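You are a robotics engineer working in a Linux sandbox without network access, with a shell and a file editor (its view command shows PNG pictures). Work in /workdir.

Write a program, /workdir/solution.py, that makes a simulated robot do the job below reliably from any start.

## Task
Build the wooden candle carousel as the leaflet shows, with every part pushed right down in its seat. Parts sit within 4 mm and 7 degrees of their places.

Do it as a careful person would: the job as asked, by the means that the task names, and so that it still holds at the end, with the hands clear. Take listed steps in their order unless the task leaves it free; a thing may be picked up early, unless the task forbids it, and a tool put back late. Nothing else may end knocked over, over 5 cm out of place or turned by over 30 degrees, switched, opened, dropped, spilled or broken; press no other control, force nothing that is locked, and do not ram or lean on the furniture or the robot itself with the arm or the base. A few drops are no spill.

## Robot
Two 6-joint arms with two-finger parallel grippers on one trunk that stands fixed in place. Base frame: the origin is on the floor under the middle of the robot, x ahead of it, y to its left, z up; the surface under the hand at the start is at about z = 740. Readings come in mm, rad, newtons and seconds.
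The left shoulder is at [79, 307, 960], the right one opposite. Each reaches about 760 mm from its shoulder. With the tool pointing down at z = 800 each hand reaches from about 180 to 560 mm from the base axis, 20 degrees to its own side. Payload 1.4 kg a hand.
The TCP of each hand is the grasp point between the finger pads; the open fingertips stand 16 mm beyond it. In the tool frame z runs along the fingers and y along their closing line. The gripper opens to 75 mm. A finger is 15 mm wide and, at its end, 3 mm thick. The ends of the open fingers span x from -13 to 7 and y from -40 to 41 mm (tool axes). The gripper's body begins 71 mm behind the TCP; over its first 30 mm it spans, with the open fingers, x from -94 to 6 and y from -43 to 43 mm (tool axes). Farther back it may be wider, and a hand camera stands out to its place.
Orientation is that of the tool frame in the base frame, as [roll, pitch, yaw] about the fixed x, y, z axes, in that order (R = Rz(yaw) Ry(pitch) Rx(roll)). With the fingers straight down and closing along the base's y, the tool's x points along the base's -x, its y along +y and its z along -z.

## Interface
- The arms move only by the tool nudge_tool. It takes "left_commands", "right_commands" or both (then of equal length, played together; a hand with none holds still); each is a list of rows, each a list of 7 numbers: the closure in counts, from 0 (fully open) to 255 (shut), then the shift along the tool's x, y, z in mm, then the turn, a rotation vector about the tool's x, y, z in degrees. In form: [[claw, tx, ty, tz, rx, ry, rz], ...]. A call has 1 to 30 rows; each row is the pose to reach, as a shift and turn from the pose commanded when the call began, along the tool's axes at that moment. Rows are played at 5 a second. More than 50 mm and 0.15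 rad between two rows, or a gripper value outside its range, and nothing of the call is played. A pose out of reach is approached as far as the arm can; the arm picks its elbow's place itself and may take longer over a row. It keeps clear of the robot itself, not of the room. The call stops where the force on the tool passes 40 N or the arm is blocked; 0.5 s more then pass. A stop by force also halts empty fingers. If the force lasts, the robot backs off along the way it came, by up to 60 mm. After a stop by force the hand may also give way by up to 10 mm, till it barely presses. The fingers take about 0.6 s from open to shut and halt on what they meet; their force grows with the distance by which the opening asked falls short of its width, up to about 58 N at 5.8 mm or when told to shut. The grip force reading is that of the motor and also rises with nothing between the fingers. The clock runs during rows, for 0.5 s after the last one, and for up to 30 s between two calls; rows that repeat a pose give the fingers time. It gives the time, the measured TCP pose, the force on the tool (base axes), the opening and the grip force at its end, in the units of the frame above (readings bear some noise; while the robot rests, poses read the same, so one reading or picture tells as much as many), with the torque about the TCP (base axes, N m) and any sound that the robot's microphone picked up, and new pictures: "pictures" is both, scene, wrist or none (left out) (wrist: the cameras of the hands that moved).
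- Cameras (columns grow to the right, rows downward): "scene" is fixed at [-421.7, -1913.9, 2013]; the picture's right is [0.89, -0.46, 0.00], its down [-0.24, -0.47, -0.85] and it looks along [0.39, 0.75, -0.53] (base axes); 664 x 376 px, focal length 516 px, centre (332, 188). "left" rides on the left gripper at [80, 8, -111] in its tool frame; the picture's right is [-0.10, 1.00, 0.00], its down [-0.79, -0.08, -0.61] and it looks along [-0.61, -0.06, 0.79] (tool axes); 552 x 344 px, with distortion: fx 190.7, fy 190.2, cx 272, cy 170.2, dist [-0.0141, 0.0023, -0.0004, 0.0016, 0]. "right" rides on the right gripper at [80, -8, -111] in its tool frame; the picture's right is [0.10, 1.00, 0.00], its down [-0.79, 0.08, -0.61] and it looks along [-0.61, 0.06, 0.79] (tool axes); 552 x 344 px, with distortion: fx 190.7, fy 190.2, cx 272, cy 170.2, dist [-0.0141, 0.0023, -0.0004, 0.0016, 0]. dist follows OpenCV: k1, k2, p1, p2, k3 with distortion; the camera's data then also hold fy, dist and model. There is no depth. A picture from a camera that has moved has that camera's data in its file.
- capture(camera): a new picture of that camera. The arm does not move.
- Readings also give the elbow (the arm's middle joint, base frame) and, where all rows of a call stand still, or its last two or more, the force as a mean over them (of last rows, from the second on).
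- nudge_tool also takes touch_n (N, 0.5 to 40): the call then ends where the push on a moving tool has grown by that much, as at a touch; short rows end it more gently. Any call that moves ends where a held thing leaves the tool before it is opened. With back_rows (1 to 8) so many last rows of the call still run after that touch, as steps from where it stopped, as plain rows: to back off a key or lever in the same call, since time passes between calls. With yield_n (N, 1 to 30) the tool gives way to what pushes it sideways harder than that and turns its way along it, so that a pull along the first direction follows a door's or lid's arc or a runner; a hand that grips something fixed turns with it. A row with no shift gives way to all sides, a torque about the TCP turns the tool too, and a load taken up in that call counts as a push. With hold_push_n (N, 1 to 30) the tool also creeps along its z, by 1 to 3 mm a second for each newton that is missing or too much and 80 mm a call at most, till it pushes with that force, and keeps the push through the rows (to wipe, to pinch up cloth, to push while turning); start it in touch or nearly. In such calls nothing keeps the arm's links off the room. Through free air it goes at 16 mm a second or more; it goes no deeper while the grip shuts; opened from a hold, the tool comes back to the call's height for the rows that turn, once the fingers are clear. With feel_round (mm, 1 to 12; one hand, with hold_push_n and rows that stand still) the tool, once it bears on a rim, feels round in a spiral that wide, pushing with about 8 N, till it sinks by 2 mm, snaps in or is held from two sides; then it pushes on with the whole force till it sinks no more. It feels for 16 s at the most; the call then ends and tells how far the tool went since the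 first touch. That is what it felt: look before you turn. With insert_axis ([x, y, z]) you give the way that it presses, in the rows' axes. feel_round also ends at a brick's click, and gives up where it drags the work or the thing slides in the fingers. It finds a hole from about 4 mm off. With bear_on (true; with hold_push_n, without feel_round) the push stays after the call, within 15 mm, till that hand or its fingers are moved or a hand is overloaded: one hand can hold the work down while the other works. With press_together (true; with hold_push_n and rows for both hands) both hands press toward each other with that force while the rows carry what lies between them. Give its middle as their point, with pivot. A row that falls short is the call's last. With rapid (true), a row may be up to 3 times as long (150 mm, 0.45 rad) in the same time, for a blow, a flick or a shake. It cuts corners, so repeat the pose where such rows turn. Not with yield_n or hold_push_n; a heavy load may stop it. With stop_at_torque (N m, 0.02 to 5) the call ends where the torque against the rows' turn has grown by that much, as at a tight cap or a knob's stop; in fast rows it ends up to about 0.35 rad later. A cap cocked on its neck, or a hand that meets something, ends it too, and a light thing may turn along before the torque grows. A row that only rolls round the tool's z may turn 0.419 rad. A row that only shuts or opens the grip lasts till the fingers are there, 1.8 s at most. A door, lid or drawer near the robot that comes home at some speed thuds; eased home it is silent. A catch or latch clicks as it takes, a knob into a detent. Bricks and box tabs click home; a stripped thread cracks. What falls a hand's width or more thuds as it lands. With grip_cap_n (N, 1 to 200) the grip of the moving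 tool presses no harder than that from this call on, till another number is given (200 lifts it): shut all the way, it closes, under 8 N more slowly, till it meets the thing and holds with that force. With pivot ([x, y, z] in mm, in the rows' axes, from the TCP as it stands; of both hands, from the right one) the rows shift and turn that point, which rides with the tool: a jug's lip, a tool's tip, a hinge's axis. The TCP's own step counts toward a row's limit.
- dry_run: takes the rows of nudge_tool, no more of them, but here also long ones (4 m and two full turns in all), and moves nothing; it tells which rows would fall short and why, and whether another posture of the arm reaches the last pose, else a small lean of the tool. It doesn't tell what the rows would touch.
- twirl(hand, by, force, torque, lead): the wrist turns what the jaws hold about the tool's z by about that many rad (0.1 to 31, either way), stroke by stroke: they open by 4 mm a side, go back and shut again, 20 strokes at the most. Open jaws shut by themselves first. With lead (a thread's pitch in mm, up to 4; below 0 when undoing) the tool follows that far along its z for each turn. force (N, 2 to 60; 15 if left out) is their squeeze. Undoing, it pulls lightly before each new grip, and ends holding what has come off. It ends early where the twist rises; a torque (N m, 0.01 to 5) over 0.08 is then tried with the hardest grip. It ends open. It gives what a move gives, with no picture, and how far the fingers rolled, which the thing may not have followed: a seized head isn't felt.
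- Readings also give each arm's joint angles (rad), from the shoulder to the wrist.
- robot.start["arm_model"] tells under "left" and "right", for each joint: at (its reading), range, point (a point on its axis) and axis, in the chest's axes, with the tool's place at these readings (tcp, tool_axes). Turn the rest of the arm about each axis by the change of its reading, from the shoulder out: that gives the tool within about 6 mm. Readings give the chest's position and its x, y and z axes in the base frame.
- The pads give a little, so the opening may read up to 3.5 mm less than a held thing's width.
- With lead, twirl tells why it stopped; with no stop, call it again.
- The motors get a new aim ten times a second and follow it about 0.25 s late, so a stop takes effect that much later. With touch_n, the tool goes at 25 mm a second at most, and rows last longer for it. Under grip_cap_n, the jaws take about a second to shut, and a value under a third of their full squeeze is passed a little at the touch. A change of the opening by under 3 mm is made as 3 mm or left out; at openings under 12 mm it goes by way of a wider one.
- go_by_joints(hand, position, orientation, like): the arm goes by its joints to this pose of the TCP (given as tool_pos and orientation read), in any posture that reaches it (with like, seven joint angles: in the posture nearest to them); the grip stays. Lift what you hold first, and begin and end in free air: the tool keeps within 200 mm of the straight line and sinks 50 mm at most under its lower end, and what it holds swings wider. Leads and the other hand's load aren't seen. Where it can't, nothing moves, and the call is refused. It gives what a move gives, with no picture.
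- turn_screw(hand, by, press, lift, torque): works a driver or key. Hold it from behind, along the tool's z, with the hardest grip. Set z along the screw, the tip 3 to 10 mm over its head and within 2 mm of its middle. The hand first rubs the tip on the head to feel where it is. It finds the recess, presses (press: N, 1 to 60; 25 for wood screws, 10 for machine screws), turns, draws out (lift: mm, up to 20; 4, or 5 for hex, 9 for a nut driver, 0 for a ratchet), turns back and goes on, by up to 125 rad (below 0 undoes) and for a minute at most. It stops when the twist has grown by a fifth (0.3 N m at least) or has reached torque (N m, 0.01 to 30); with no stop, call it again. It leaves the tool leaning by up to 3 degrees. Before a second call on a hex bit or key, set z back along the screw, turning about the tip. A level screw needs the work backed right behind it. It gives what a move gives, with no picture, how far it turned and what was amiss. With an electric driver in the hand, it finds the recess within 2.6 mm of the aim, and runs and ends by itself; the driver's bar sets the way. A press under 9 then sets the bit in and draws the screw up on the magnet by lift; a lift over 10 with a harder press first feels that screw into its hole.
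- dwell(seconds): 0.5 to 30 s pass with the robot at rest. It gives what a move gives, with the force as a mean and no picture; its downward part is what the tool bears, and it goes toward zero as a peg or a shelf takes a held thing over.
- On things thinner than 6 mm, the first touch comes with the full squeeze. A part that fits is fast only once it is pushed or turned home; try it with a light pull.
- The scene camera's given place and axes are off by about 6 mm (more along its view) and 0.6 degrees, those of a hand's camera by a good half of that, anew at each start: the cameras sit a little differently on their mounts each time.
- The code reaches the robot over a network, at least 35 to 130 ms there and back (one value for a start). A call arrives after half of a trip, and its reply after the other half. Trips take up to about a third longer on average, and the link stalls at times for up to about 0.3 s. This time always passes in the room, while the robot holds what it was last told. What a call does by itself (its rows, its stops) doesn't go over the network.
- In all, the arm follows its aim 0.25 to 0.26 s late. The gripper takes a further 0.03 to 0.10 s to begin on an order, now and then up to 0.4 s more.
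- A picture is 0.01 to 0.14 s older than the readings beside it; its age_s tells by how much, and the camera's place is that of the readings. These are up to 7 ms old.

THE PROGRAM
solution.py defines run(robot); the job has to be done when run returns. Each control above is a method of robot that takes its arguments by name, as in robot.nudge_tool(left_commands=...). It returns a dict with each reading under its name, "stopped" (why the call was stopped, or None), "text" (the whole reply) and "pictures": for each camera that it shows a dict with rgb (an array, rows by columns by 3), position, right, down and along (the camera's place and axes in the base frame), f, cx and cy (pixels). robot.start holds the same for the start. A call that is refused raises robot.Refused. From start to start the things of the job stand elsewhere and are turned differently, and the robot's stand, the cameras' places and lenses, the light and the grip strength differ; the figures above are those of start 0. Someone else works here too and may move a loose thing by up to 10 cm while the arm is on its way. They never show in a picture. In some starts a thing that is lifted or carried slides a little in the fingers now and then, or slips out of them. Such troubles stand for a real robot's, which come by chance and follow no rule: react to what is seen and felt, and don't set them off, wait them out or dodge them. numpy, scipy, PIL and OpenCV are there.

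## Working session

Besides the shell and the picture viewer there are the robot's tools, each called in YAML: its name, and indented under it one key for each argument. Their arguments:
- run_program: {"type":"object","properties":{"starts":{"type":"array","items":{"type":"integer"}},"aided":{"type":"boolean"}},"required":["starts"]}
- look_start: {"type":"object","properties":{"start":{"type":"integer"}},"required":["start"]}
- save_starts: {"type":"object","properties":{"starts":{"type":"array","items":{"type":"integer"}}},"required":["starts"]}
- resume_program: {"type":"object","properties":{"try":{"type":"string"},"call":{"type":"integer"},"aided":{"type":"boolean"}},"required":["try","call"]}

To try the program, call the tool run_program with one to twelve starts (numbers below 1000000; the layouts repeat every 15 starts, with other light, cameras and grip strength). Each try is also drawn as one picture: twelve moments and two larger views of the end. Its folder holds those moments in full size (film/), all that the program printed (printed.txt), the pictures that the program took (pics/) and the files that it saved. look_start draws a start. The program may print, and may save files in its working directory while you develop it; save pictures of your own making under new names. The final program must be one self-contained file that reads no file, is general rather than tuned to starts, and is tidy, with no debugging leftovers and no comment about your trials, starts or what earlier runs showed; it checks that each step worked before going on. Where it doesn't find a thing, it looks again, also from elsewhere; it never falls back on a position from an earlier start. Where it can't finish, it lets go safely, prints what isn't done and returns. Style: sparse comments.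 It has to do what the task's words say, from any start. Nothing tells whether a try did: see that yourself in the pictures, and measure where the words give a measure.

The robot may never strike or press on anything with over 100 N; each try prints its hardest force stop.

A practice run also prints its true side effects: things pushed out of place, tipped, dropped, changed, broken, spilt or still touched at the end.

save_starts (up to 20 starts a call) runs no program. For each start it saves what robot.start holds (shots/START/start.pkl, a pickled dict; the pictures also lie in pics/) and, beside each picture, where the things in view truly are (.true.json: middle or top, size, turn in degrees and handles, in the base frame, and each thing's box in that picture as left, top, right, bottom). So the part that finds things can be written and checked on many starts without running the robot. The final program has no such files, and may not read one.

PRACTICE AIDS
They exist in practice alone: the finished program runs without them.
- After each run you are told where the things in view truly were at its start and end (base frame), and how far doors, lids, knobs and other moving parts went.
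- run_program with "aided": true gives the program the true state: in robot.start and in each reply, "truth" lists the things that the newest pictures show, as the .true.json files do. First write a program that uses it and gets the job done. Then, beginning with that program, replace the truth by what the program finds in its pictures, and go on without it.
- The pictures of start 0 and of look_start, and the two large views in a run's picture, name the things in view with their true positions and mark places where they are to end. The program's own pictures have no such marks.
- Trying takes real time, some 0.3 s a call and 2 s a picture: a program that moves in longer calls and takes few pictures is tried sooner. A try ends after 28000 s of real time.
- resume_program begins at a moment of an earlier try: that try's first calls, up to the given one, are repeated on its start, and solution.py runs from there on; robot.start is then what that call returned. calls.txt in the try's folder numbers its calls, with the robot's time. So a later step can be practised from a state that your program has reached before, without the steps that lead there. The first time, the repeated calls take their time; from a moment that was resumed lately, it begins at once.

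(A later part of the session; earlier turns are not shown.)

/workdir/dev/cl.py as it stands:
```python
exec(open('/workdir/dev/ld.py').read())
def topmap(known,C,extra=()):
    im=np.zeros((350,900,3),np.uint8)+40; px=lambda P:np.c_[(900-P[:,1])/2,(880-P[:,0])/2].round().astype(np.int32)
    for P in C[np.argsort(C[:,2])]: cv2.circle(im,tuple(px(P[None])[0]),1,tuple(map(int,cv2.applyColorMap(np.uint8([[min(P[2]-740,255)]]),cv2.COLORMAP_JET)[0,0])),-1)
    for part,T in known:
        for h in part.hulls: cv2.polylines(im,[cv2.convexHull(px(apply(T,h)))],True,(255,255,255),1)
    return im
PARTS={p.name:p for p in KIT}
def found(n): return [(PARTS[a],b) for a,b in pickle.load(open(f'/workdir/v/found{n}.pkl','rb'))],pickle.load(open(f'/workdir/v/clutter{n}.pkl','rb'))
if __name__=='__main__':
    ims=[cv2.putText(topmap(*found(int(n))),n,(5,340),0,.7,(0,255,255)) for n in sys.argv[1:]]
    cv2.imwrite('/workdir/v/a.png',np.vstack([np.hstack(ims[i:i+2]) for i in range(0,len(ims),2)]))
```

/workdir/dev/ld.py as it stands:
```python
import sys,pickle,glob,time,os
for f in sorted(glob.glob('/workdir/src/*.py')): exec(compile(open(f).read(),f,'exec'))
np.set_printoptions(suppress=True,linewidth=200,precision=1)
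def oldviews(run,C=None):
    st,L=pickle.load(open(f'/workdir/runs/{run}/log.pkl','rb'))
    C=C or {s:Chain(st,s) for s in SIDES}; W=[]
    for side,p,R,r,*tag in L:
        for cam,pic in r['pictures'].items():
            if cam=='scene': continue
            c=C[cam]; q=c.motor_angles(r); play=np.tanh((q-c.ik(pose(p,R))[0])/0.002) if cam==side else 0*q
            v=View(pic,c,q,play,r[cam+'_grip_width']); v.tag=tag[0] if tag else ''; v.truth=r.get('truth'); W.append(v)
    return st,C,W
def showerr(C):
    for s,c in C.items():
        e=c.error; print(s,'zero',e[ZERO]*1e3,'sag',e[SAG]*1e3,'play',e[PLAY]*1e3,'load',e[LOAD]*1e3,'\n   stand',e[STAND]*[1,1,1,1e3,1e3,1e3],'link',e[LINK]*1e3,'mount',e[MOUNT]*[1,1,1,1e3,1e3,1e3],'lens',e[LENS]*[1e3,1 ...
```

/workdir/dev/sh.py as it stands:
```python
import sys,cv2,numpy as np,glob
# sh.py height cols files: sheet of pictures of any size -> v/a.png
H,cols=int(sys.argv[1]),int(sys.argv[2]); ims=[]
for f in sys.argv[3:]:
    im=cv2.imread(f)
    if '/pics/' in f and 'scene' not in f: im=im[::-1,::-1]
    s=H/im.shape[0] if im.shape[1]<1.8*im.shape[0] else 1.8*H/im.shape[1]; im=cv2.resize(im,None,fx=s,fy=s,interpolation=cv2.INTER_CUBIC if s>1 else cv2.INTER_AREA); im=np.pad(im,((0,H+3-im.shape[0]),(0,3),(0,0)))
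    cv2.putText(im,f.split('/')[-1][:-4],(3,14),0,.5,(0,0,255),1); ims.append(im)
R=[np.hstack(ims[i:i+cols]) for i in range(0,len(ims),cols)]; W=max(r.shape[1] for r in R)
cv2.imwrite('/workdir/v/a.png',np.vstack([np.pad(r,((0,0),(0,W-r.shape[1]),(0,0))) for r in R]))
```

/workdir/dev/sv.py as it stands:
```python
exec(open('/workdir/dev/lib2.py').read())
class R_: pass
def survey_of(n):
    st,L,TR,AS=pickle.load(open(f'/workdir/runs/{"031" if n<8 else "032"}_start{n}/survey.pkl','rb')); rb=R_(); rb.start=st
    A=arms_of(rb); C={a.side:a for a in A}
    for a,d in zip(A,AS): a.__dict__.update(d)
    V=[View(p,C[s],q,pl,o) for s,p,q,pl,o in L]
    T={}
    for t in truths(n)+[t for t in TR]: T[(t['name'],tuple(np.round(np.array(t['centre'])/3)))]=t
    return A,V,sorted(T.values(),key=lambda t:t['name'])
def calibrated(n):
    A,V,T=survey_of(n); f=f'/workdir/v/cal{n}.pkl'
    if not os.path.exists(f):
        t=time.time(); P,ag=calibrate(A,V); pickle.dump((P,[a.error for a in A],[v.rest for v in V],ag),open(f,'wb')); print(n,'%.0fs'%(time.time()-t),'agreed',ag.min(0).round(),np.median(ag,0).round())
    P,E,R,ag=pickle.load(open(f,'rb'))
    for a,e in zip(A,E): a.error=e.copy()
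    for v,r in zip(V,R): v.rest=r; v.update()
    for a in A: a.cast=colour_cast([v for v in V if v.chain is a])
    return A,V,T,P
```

```bash
cd /workdir; export OMP_NUM_THREADS=1 OPENBLAS_NUM_THREADS=1; grep -v "at grasp\|width\|in hand\|## ck" /tmp/k0/log.txt | cut -c1-170 | sed -n '34,200p' | awk '!/grasp /' | uniq -f1 | head -60; cat > dev/allk.sh <<'E'
export OMP_NUM_THREADS=1 OPENBLAS_NUM_THREADS=1
echo ${@:-0 1 2 3 4 5 6 7 8 9 10 11 12 13 14} | tr ' ' '\n' | xargs -P2 -I{} sh -c 'timeout 900 python3 /workdir/dev/kinsim.py {} ${SEED:-0} 2>&1 | tr "\n" ";"; echo'
E
(sh dev/allk.sh 1 2 3 4 5 6 8 9 10 11 12 13 14 > /tmp/allk.txt 2>&1 &)
```

```text
 517.2 set down vane [ 293.8 -587.1  754.5] -3.9
 531.3 direct right c1.8 w24 at [-17.   0.  19.] tilt 30->30 from [ 551. -395.  740.] to [ 393. -144.  879.]
 548.2 seat crossbar [ 393.3 -143.9  879. ] 0.3
 582.8 direct left c1.3 w18 at [-5.  5. 34.] tilt 37->37 from [476. 299. 740.] to [ 393. -144.  911.]
 604.0 seat hub [ 393.3 -144.   910.6] 0.0
 625.3 direct right c3.9 w9 at [16.  0. 17.] tilt 30->8 from [ 328. -332.  753.] to [ 405. -127.  925.]
 646.7 seat vane [ 405.4 -126.9  925. ] 0.0
 646.7 TROUBLE Trouble('out of reach')
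 647.7 seat vane [ 405.4 -126.9  925. ] 0.0
 647.7 TROUBLE Trouble('out of reach')
 648.7 seat vane [ 405.4 -126.9  925. ] 0.0
 648.7 TROUBLE Trouble('out of reach')
 649.7 seat vane [ 405.4 -126.9  925. ] 0.0
 649.7 TROUBLE Trouble('out of reach')
 652.4 set down vane [ 303.4 -359.8  754.5] 0.8
 668.9 direct right c2.6 w9 at [12.  0. 16.] tilt 31->30 from [ 404. -305.  766.] to [ 405. -127.  925.]
 684.7 seat vane [ 405.4 -126.9  925. ] 0.1
 706.1 direct right c2.7 w9 at [12.  0. 16.] tilt 31->30 from [ 405. -353.  766.] to [ 414. -146.  925.]
 720.5 seat vane [ 414.2 -146.   924.8] 0.1
 741.5 direct right c1.6 w9 at [21.  0. 17.] tilt 45->22 from [ 536. -604.  755.] to [ 372. -142.  925.]
 757.5 seat vane [ 372.4 -142.1  924.6] 0.1
 780.5 direct right c1.0 w9 at [22.  0. 16.] tilt 51->30 from [ 292. -584.  754.] to [ 381. -161.  924.]
 796.3 seat vane [ 381.2 -161.4  924.5] 0.1
 820.1 direct right c1.5 w9 at [12.  0. 16.] tilt 33->30 from [ 588. -370.  754.] to [ 402. -163.  924.]
 835.9 seat vane [ 402.2 -163.3  924.4] 0.5
 835.9 TROUBLE Trouble('out of reach')
 836.9 seat vane [ 402.2 -163.3  924.4] 0.5
 836.9 TROUBLE Trouble('out of reach')
 837.9 seat vane [ 402.2 -163.3  924.4] 0.5
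 837.9 TROUBLE Trouble('out of reach')
 838.9 seat vane [ 402.2 -163.3  924.4] 0.5
 838.9 TROUBLE Trouble('out of reach')
 839.9 set down vane [ 581.  -380.6  754.5] 0.3
 852.0 direct right c3.3 w9 at [15.  0. 14.] tilt 29->15 from [ 298. -361.  754.] to [ 402. -163.  924.]
 867.2 seat vane [ 402.2 -163.3  924.4] 0.4
 891.4 direct right c1.5 w9 at [12.  0. 16.] tilt 33->30 from [ 579. -381.  754.] to [ 385. -125.  924.]
 907.8 seat vane [ 384.5 -125.2  924.3] 0.5
 907.8 TROUBLE Trouble('out of reach')
 908.8 seat vane [ 384.5 -125.2  924.3] 0.5
 908.8 TROUBLE Trouble('out of reach')
 909.8 seat vane [ 384.5 -125.2  924.3] 0.5
 909.8 TROUBLE Trouble('out of reach')
 910.8 seat vane [ 384.5 -125.2  924.3] 0.5
 910.8 TROUBLE Trouble('out of reach')
 911.8 set down vane [ 532.2 -406.6  754.5] 0.9
 924.1 direct right c1.6 w9 at [12.  0. 16.] tilt 33->30 from [ 530. -406.  754.] to [ 385. -125.  924.]
 937.1 seat vane [ 384.5 -125.2  924.3] 0.5
 937.1 TROUBLE Trouble('out of reach')
 938.1 seat vane [ 384.5 -125.2  924.3] 0.5
 938.1 TROUBLE Trouble('out of reach')
 939.1 seat vane [ 384.5 -125.2  924.3] 0.5
 939.1 TROUBLE Trouble('out of reach')
 940.1 seat vane [ 384.5 -125.2  924.3] 0.5
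 940.1 TROUBLE Trouble('out of reach')
 941.1 set down vane [ 555.  -453.8  754.5] 0.8
 953.4 direct right c1.5 w9 at [12.  0. 16.] tilt 33->30 from [ 553. -453.  754.] to [ 385. -125.  924.]
 966.4 seat vane [ 384.5 -125.2  924.3] 0.5
 966.4 TROUBLE Trouble('out of reach')
 967.4 seat vane [ 384.5 -125.2  924.3] 0.5
 967.4 TROUBLE Trouble('out of reach')
```

```bash
cd /workdir; grep -n "drag" runs/027_start7/solution.py; grep -n -i "drag\|tip\|moved" runs/027_start7/printed.txt | head; sleep 420; cat /tmp/allk.txt
```

```text
6:    drag(w,R,t,[16,0,14],[-62,0,0]); note(w,'w0.pkl')
1:predrag cros 0.89 d0.4,0.1
4: tip [-59.6  -8.7   0.7] 2.6566627340689917
5:dragged cros 0.89 d5.5,0.7
6: moved [-54.6  -6.4  -0.1   0.   -0.   -0.7]
Not done: 1 crossbar;Not done: 1 hub;Not done: 6 vane;1 t 530 cpu 74 {'spin': 1, 'turn': 2, 'tree': 3, 'pill': 2, 'cand': 4, 'cros': 10} trouble 10 tight 0;
Not done: 1 crossbar;Not done: 1 hub;Not done: 6 vane;2 t 740 cpu 109 {'spin': 1, 'turn': 1, 'tree': 5, 'pill': 2, 'cand': 4, 'cros': 10} trouble 12 tight 0;
Not done: 1 vane;3 t 1041 cpu 112 {'spin': 1, 'turn': 1, 'tree': 3, 'pill': 2, 'cand': 4, 'cros': 2, 'hub': 2, 'vane': 19} trouble 10 tight 23;
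Not done: 3 vane;4 t 932 cpu 70 {'spin': 1, 'turn': 2, 'tree': 3, 'pill': 2, 'cand': 4, 'cros': 3, 'hub': 2, 'vane': 7} trouble 17 tight 0;
Not done: 1 turntable;Not done: 3 tree;Not done: 1 crossbar;Not done: 1 hub;Not done: 6 vane;6 t 443 cpu 72 {'spin': 1, 'turn': 10, 'pill': 2, 'cand': 4, 'cros': 4} trouble 26 tight 1;
Not done: 1 crossbar;Not done: 1 hub;Not done: 6 vane;8 t 661 cpu 52 {'spin': 1, 'turn': 2, 'tree': 3, 'pill': 2, 'cand': 4, 'cros': 6} trouble 16 tight 0;
Not done: 1 crossbar;Not done: 1 hub;Not done: 6 vane;9 t 539 cpu 54 {'spin': 2, 'turn': 2, 'tree': 3, 'pill': 2, 'cand': 4, 'cros': 10} trouble 12 tight 3;
```

```bash
cd /workdir; for n in 1 2 3 4 6 8 9; do echo "== $n"; grep -v "at grasp\|width\|in hand\|## ck" /tmp/k$n/log.txt | cut -c8-150 | awk '/TROUBLE|!!/{k=substr($0,1,40); if(c[k]++<1){print p; print}} /^fetch|^spun|  spun/{if(d[$0]++<1)print} !/TROUBLE|!!/{p=$0}' | head -14; done; cat /tmp/allk.txt | tail -n +8; python3 dev/cl.py 1 2 6 8
```

```text
== 1
fetch left c5.8 w24 at [ 4.  2. 28.] tilt 38->38 from [595.  74. 740.] to [ 310. -242.  740.]
fetch none
fetch none
TROUBLE Trouble('no grasp')
== 2
spun left c1.1 w21 at [-2.  4. 32.] tilt 53->52 from [465. 317. 740.] to [532. -91. 783.]
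  spun -74 [  0.    0.    0.   -0.2  -0.3 -74.1]
grasp tree left c1.9 w15 at [-5.  0. 47.] tilt 60->60 from [465. 317. 740.] to [ 546. -139.  782.]
TROUBLE Trouble('no free way')
fetch right c13.7 w24 at [-34.   0.  18.] tilt 0->0 from [ 558. -332.  740.] to [ 316. -525.  740.]
fetch right c12.6 w24 at [22.  0. 18.] tilt 0->0 from [ 313. -522.  740.] to [ 308. -530.  740.]
fetch right c12.9 w24 at [22.  0. 18.] tilt 0->0 from [ 306. -528.  740.] to [ 326. -526.  740.]
fetch right c13.0 w24 at [34.  0. 18.] tilt 0->0 from [ 323. -523.  740.] to [ 307. -531.  740.]
fetch right c13.0 w24 at [58.  0. 18.] tilt 0->0 from [ 303. -529.  740.] to [ 275. -568.  740.]
seat crossbar [ 560.7 -108.5  879. ] 0.7
TROUBLE Trouble('out of reach')
== 3
seat candle [525.9 -49.  759.5] 1.4
!! tight [ 11.6   1.9 149.6] ['seat', 'slip_in', 'move']
seat candle [525.9 -49.  759.5] 1.4
!! tight [  7.6  -0.7 143.4] ['seat', 'slip_in', 'press']
seat candle [525.9 -49.  759.5] 1.4
!! tight [ 10.3   1.  143.7] ['seat', 'slip_in', 'press']
fetch left c4.7 w42 at [-10.  11.  29.] tilt 57->57 from [755. 193. 740.] to [310. 153. 740.]
spun none
fetch right c4.4 w16 at [ 19. -12.   7.] tilt 8->26 from [ 346. -420.  746.] to [ 339. -520.  754.]
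fetch right c6.2 w31 at [62. -6. 18.] tilt 29->27 from [ 413. -225.  757.] to [ 643. -426.  754.]
spun right c1.1 w9 at [18.  0. 16.] tilt 51->30 from [ 641. -425.  754.] to [ 449. -110.  926.]
  spun 74 [ 0.   0.   0.  -0.1  0.1 74.1]
fetch right c3.0 w15 at [22. -2.  9.] tilt 34->35 from [ 503. -255.  754.] to [ 643. -218.  754.]
fetch right c3.8 w16 at [23. -6. 12.] tilt 37->38 from [628. -90. 754.] to [ 603. -535.  754.]
== 4
grasp turntable left c4.7 w24 at [10.  0. 26.] tilt 57->57 from [580.  40. 739.] to [ 454. -177.  783.]
TROUBLE Trouble('no free way')
fetch left c2.4 w18 at [-5.  1. 35.] tilt 30->30 from [631. 174. 740.] to [563.  30. 740.]
seat vane [ 454.9 -197.6  925. ] 0.5
TROUBLE Trouble('out of reach')
== 6
fetch none
fetch none
TROUBLE Trouble('no grasp')
seat candle [598.9  79.2 759.3] 2.3
!! tight [ -3.3   3.6 117.4] ['seat', 'slip_in', 'press']
seat crossbar [538.9  32.2 879.7] 1.9
TROUBLE Trouble('out of reach')
== 8
grasp turntable left c4.5 w24 at [ 7.  7. 26.] tilt 57->57 from [680. 201. 739.] to [476. -37. 782.]
TROUBLE Trouble('no free way')
fetch right c6.5 w29 at [52. -0. 19.] tilt 23->22 from [ 609. -279.  739.] to [ 246. -366.  740.]
seat crossbar [475.9 -37.6 878.8] 0.2
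TROUBLE Trouble('out of reach')
== 9
grasp spindle left c2.3 w8 at [ -0.  -1. 130.] tilt 24->22 from [355. 274. 742.] to [507.   3. 743.]
TROUBLE Trouble('no free way')
grasp turntable right c4.2 w24 at [-9.  3. 30.] tilt 57->57 from [488. 205. 739.] to [507.   3. 782.]
TROUBLE Unfit()
seat candle [573.5  41.3 758.6] 0.9
!! tight [ 11.6  -0.8 234.9] ['seat', 'slip_in', 'move']
seat candle [573.5  41.3 758.6] 0.9
!! tight [  9.6  -3.4 228.9] ['seat', 'slip_in', 'press']
seat candle [573.5  41.3 758.6] 0.9
!! tight [ 11.1  -0.8 221. ] ['seat', 'slip_in', 'press']
fetch none
fetch none
TROUBLE Trouble('no grasp')
```

View /workdir/v/a.png

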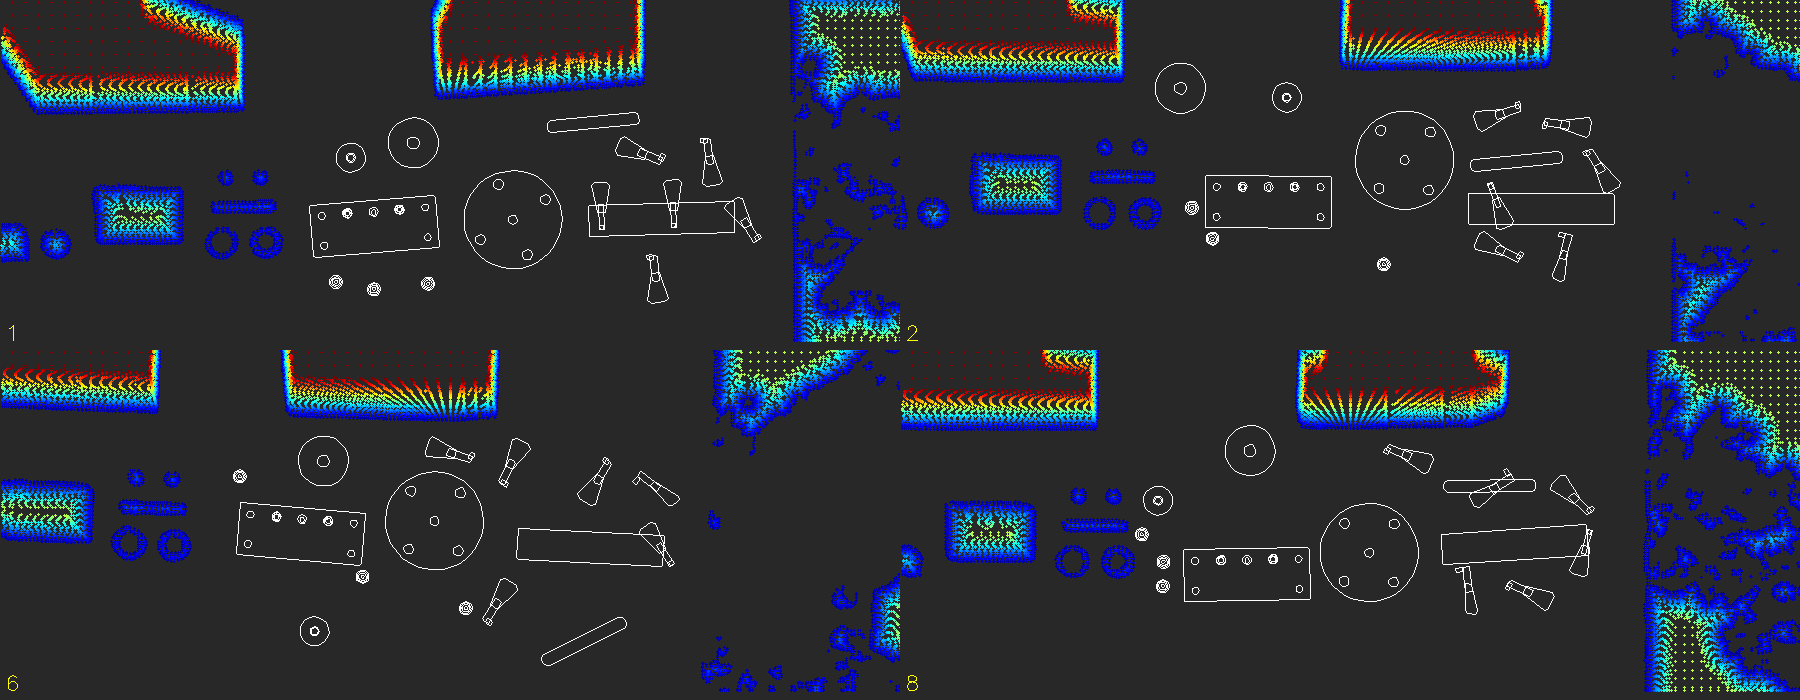

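```bash
cd /workdir; cat /tmp/allk.txt | tail -n +8; ls runs/026_start7 runs/026_start7/film | head -50; cat runs/026_start7/solution.py | head -30; tail -5 runs/026_start7/printed.txt
```

```text
Not done: 1 crossbar;Not done: 1 hub;Not done: 6 vane;10 t 639 cpu 56 {'spin': 1, 'turn': 1, 'tree': 3, 'pill': 2, 'cand': 4, 'cros': 5} trouble 16 tight 1;
Not done: 1 crossbar;Not done: 1 hub;Not done: 6 vane;11 t 551 cpu 53 {'spin': 1, 'turn': 2, 'tree': 4, 'pill': 2, 'cand': 4, 'cros': 11} trouble 11 tight 0;
runs/026_start7:
calls.txt
film
film.png
o00_pre.png
o01_pre2.png
o02_lift.png
o03_turned.png
pics
printed.txt
solution.py

runs/026_start7/film:
00_0s.png
01_0s.png
02_6s.png
03_6s.png
04_6s.png
05_12s.png
06_12s.png
07_20s.png
08_20s.png
09_20s.png
10_22s.png
11_22s.png
exec(open('/workdir/dev/lib2.py').read())
def run(robot):
    w=restore(robot,'/workdir/v/w7.pkl',False); L,R=w.arms; base=w.all(BASE)[0]; park(w,L)
    t=base; c=apply(base.place,[0,0,29]); pad=pose([-1,0,-10]); angle=80*DEG; h=-25*DEG
    T=pose(c)@aimed(h,.45)@pad; R.grip(40); travel(w,R,R.solve(T@pose([0,0,-35]),2)[0]); V=[R.view()]; refind(w,base,V); observe(w,[base],V,'pre'); c=apply(base.place,[0,0,29]); T=pose(c)@aimed(h,.45)@pad
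    R.move(R.line(T@pose([0,0,-35]),20)); observe(w,[base],[R.view()],'pre2'); c=apply(base.place,[0,0,29]); T=pose(c)@aimed(h,.45)@pad; R.move(R.line(T,10)); R.home_in(np.zeros(3),T[:3,3],0,.6); R.grip(0,45,6); print(R.opening); w.hand_over(base,R)
    R.move(R.line(shifted(R.place,UP*12),5)); w.loosen(base,[1,1,1,.03,.03,.02],[0,0,29]); observe(w,[base],[R.view()],'lift'); print(force(R))
    Ts=pose(c+UP*12)@aimed(h+np.linspace(0,angle,20),.45)@pad; Ts=shifted(Ts,np.linspace(0,1,20)[:,None]*[-70,60,0]*np.array([1,0,0])); Q,room=R.solve(Ts,2); print(room.min()); R.move(list(Q))
    w.loosen(base,[1,1,1,.03,.03,.02],[0,0,29]); observe(w,[base],[R.view()],'turned')
    R.move(R.line(shifted(Ts[-1],-UP*12),3)); R.grip(40,None,3); w.hand_over(base,None); R.move(R.line(R.place@pose([0,0,-40]),12)); w.loosen(base,[2,2,2,.03,.03,.03]); observe(w,[base],[R.view()],'down'); print(base.place[:3,3],np.arctan2(base.place[1,0],base.place[0,0])/DEG)
lift base 0.37 d1.1,1.8
-6.797243210800848
0.7650597015973608
turned base 0.59 d0.5,1.9
SHORT right [  4.1 -10.5   0.7  51.7  11.6   4.9]
```

View /workdir/runs/026_start7/film.png

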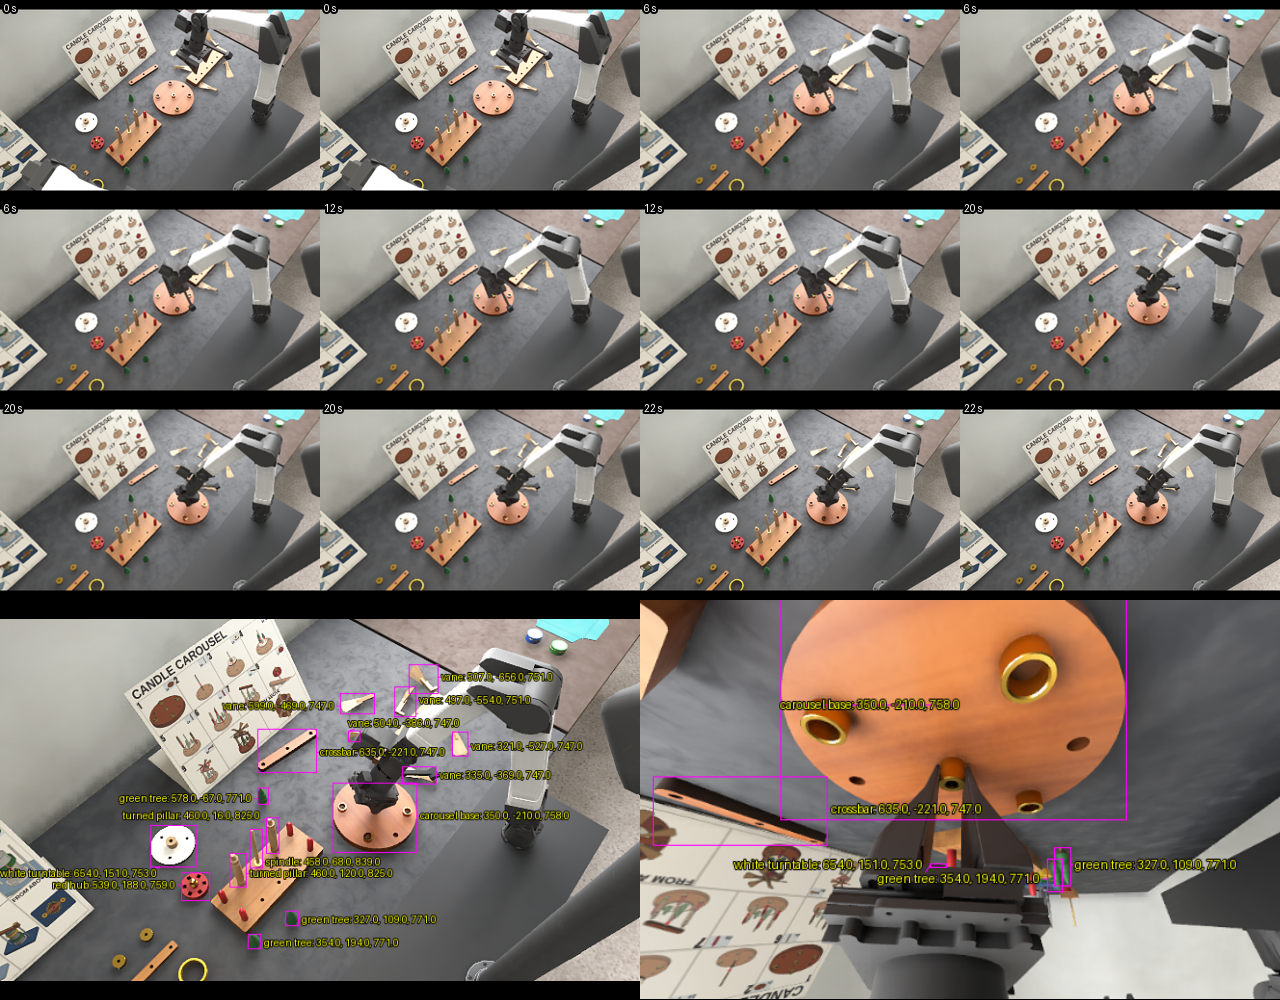

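```bash
cd /workdir; python3 dev/sh.py 520 2 runs/026_start7/film/11_22s.png runs/026_start7/film/00_0s.png; cat dev/topv.py; python3 - <<'E'
import cv2; print(cv2.imread('/workdir/runs/026_start7/film/11_22s.png').shape)
E
```

```text
exec(open('/workdir/dev/sv.py').read())
def fused(V,z,cell=2):
    G=np.stack(np.meshgrid(np.arange(880,180,-cell),np.arange(900,-900,-cell),TABLE+z,indexing='ij'),-1)[:,:,0]; S=0;W=0;C=0
    for v in V:
        uv=v.project(G); d=G-v.eye; r=norm(d); w=(v.inside(uv,4)*sample(v.clear_of_hand,uv)*(d[...,2]/r)**2*(300/r)**4)[...,None]**1.5
        S=S+w*sample(v.rgb,uv); C=C+w*sample(v.colours,uv); W=W+w
    return (S/(W+1e-6)).astype(np.uint8),(C/(W+1e-6)/255)
if __name__=='__main__':
    ims=[]
    for n in map(int,sys.argv[1:]):
        A,V,T,P=calibrated(n); rgb,c=fused(V,8); col=np.clip(c[...,:4]@np.array([[60,140,200],[0,0,255],[0,255,0],[190,110,50]]),0,255).astype(np.uint8)
        ims.append(np.hstack([rgb[...,::-1],col]))
    cv2.imwrite('/workdir/v/a.png',np.vstack(ims))
(400, 640, 3)
```

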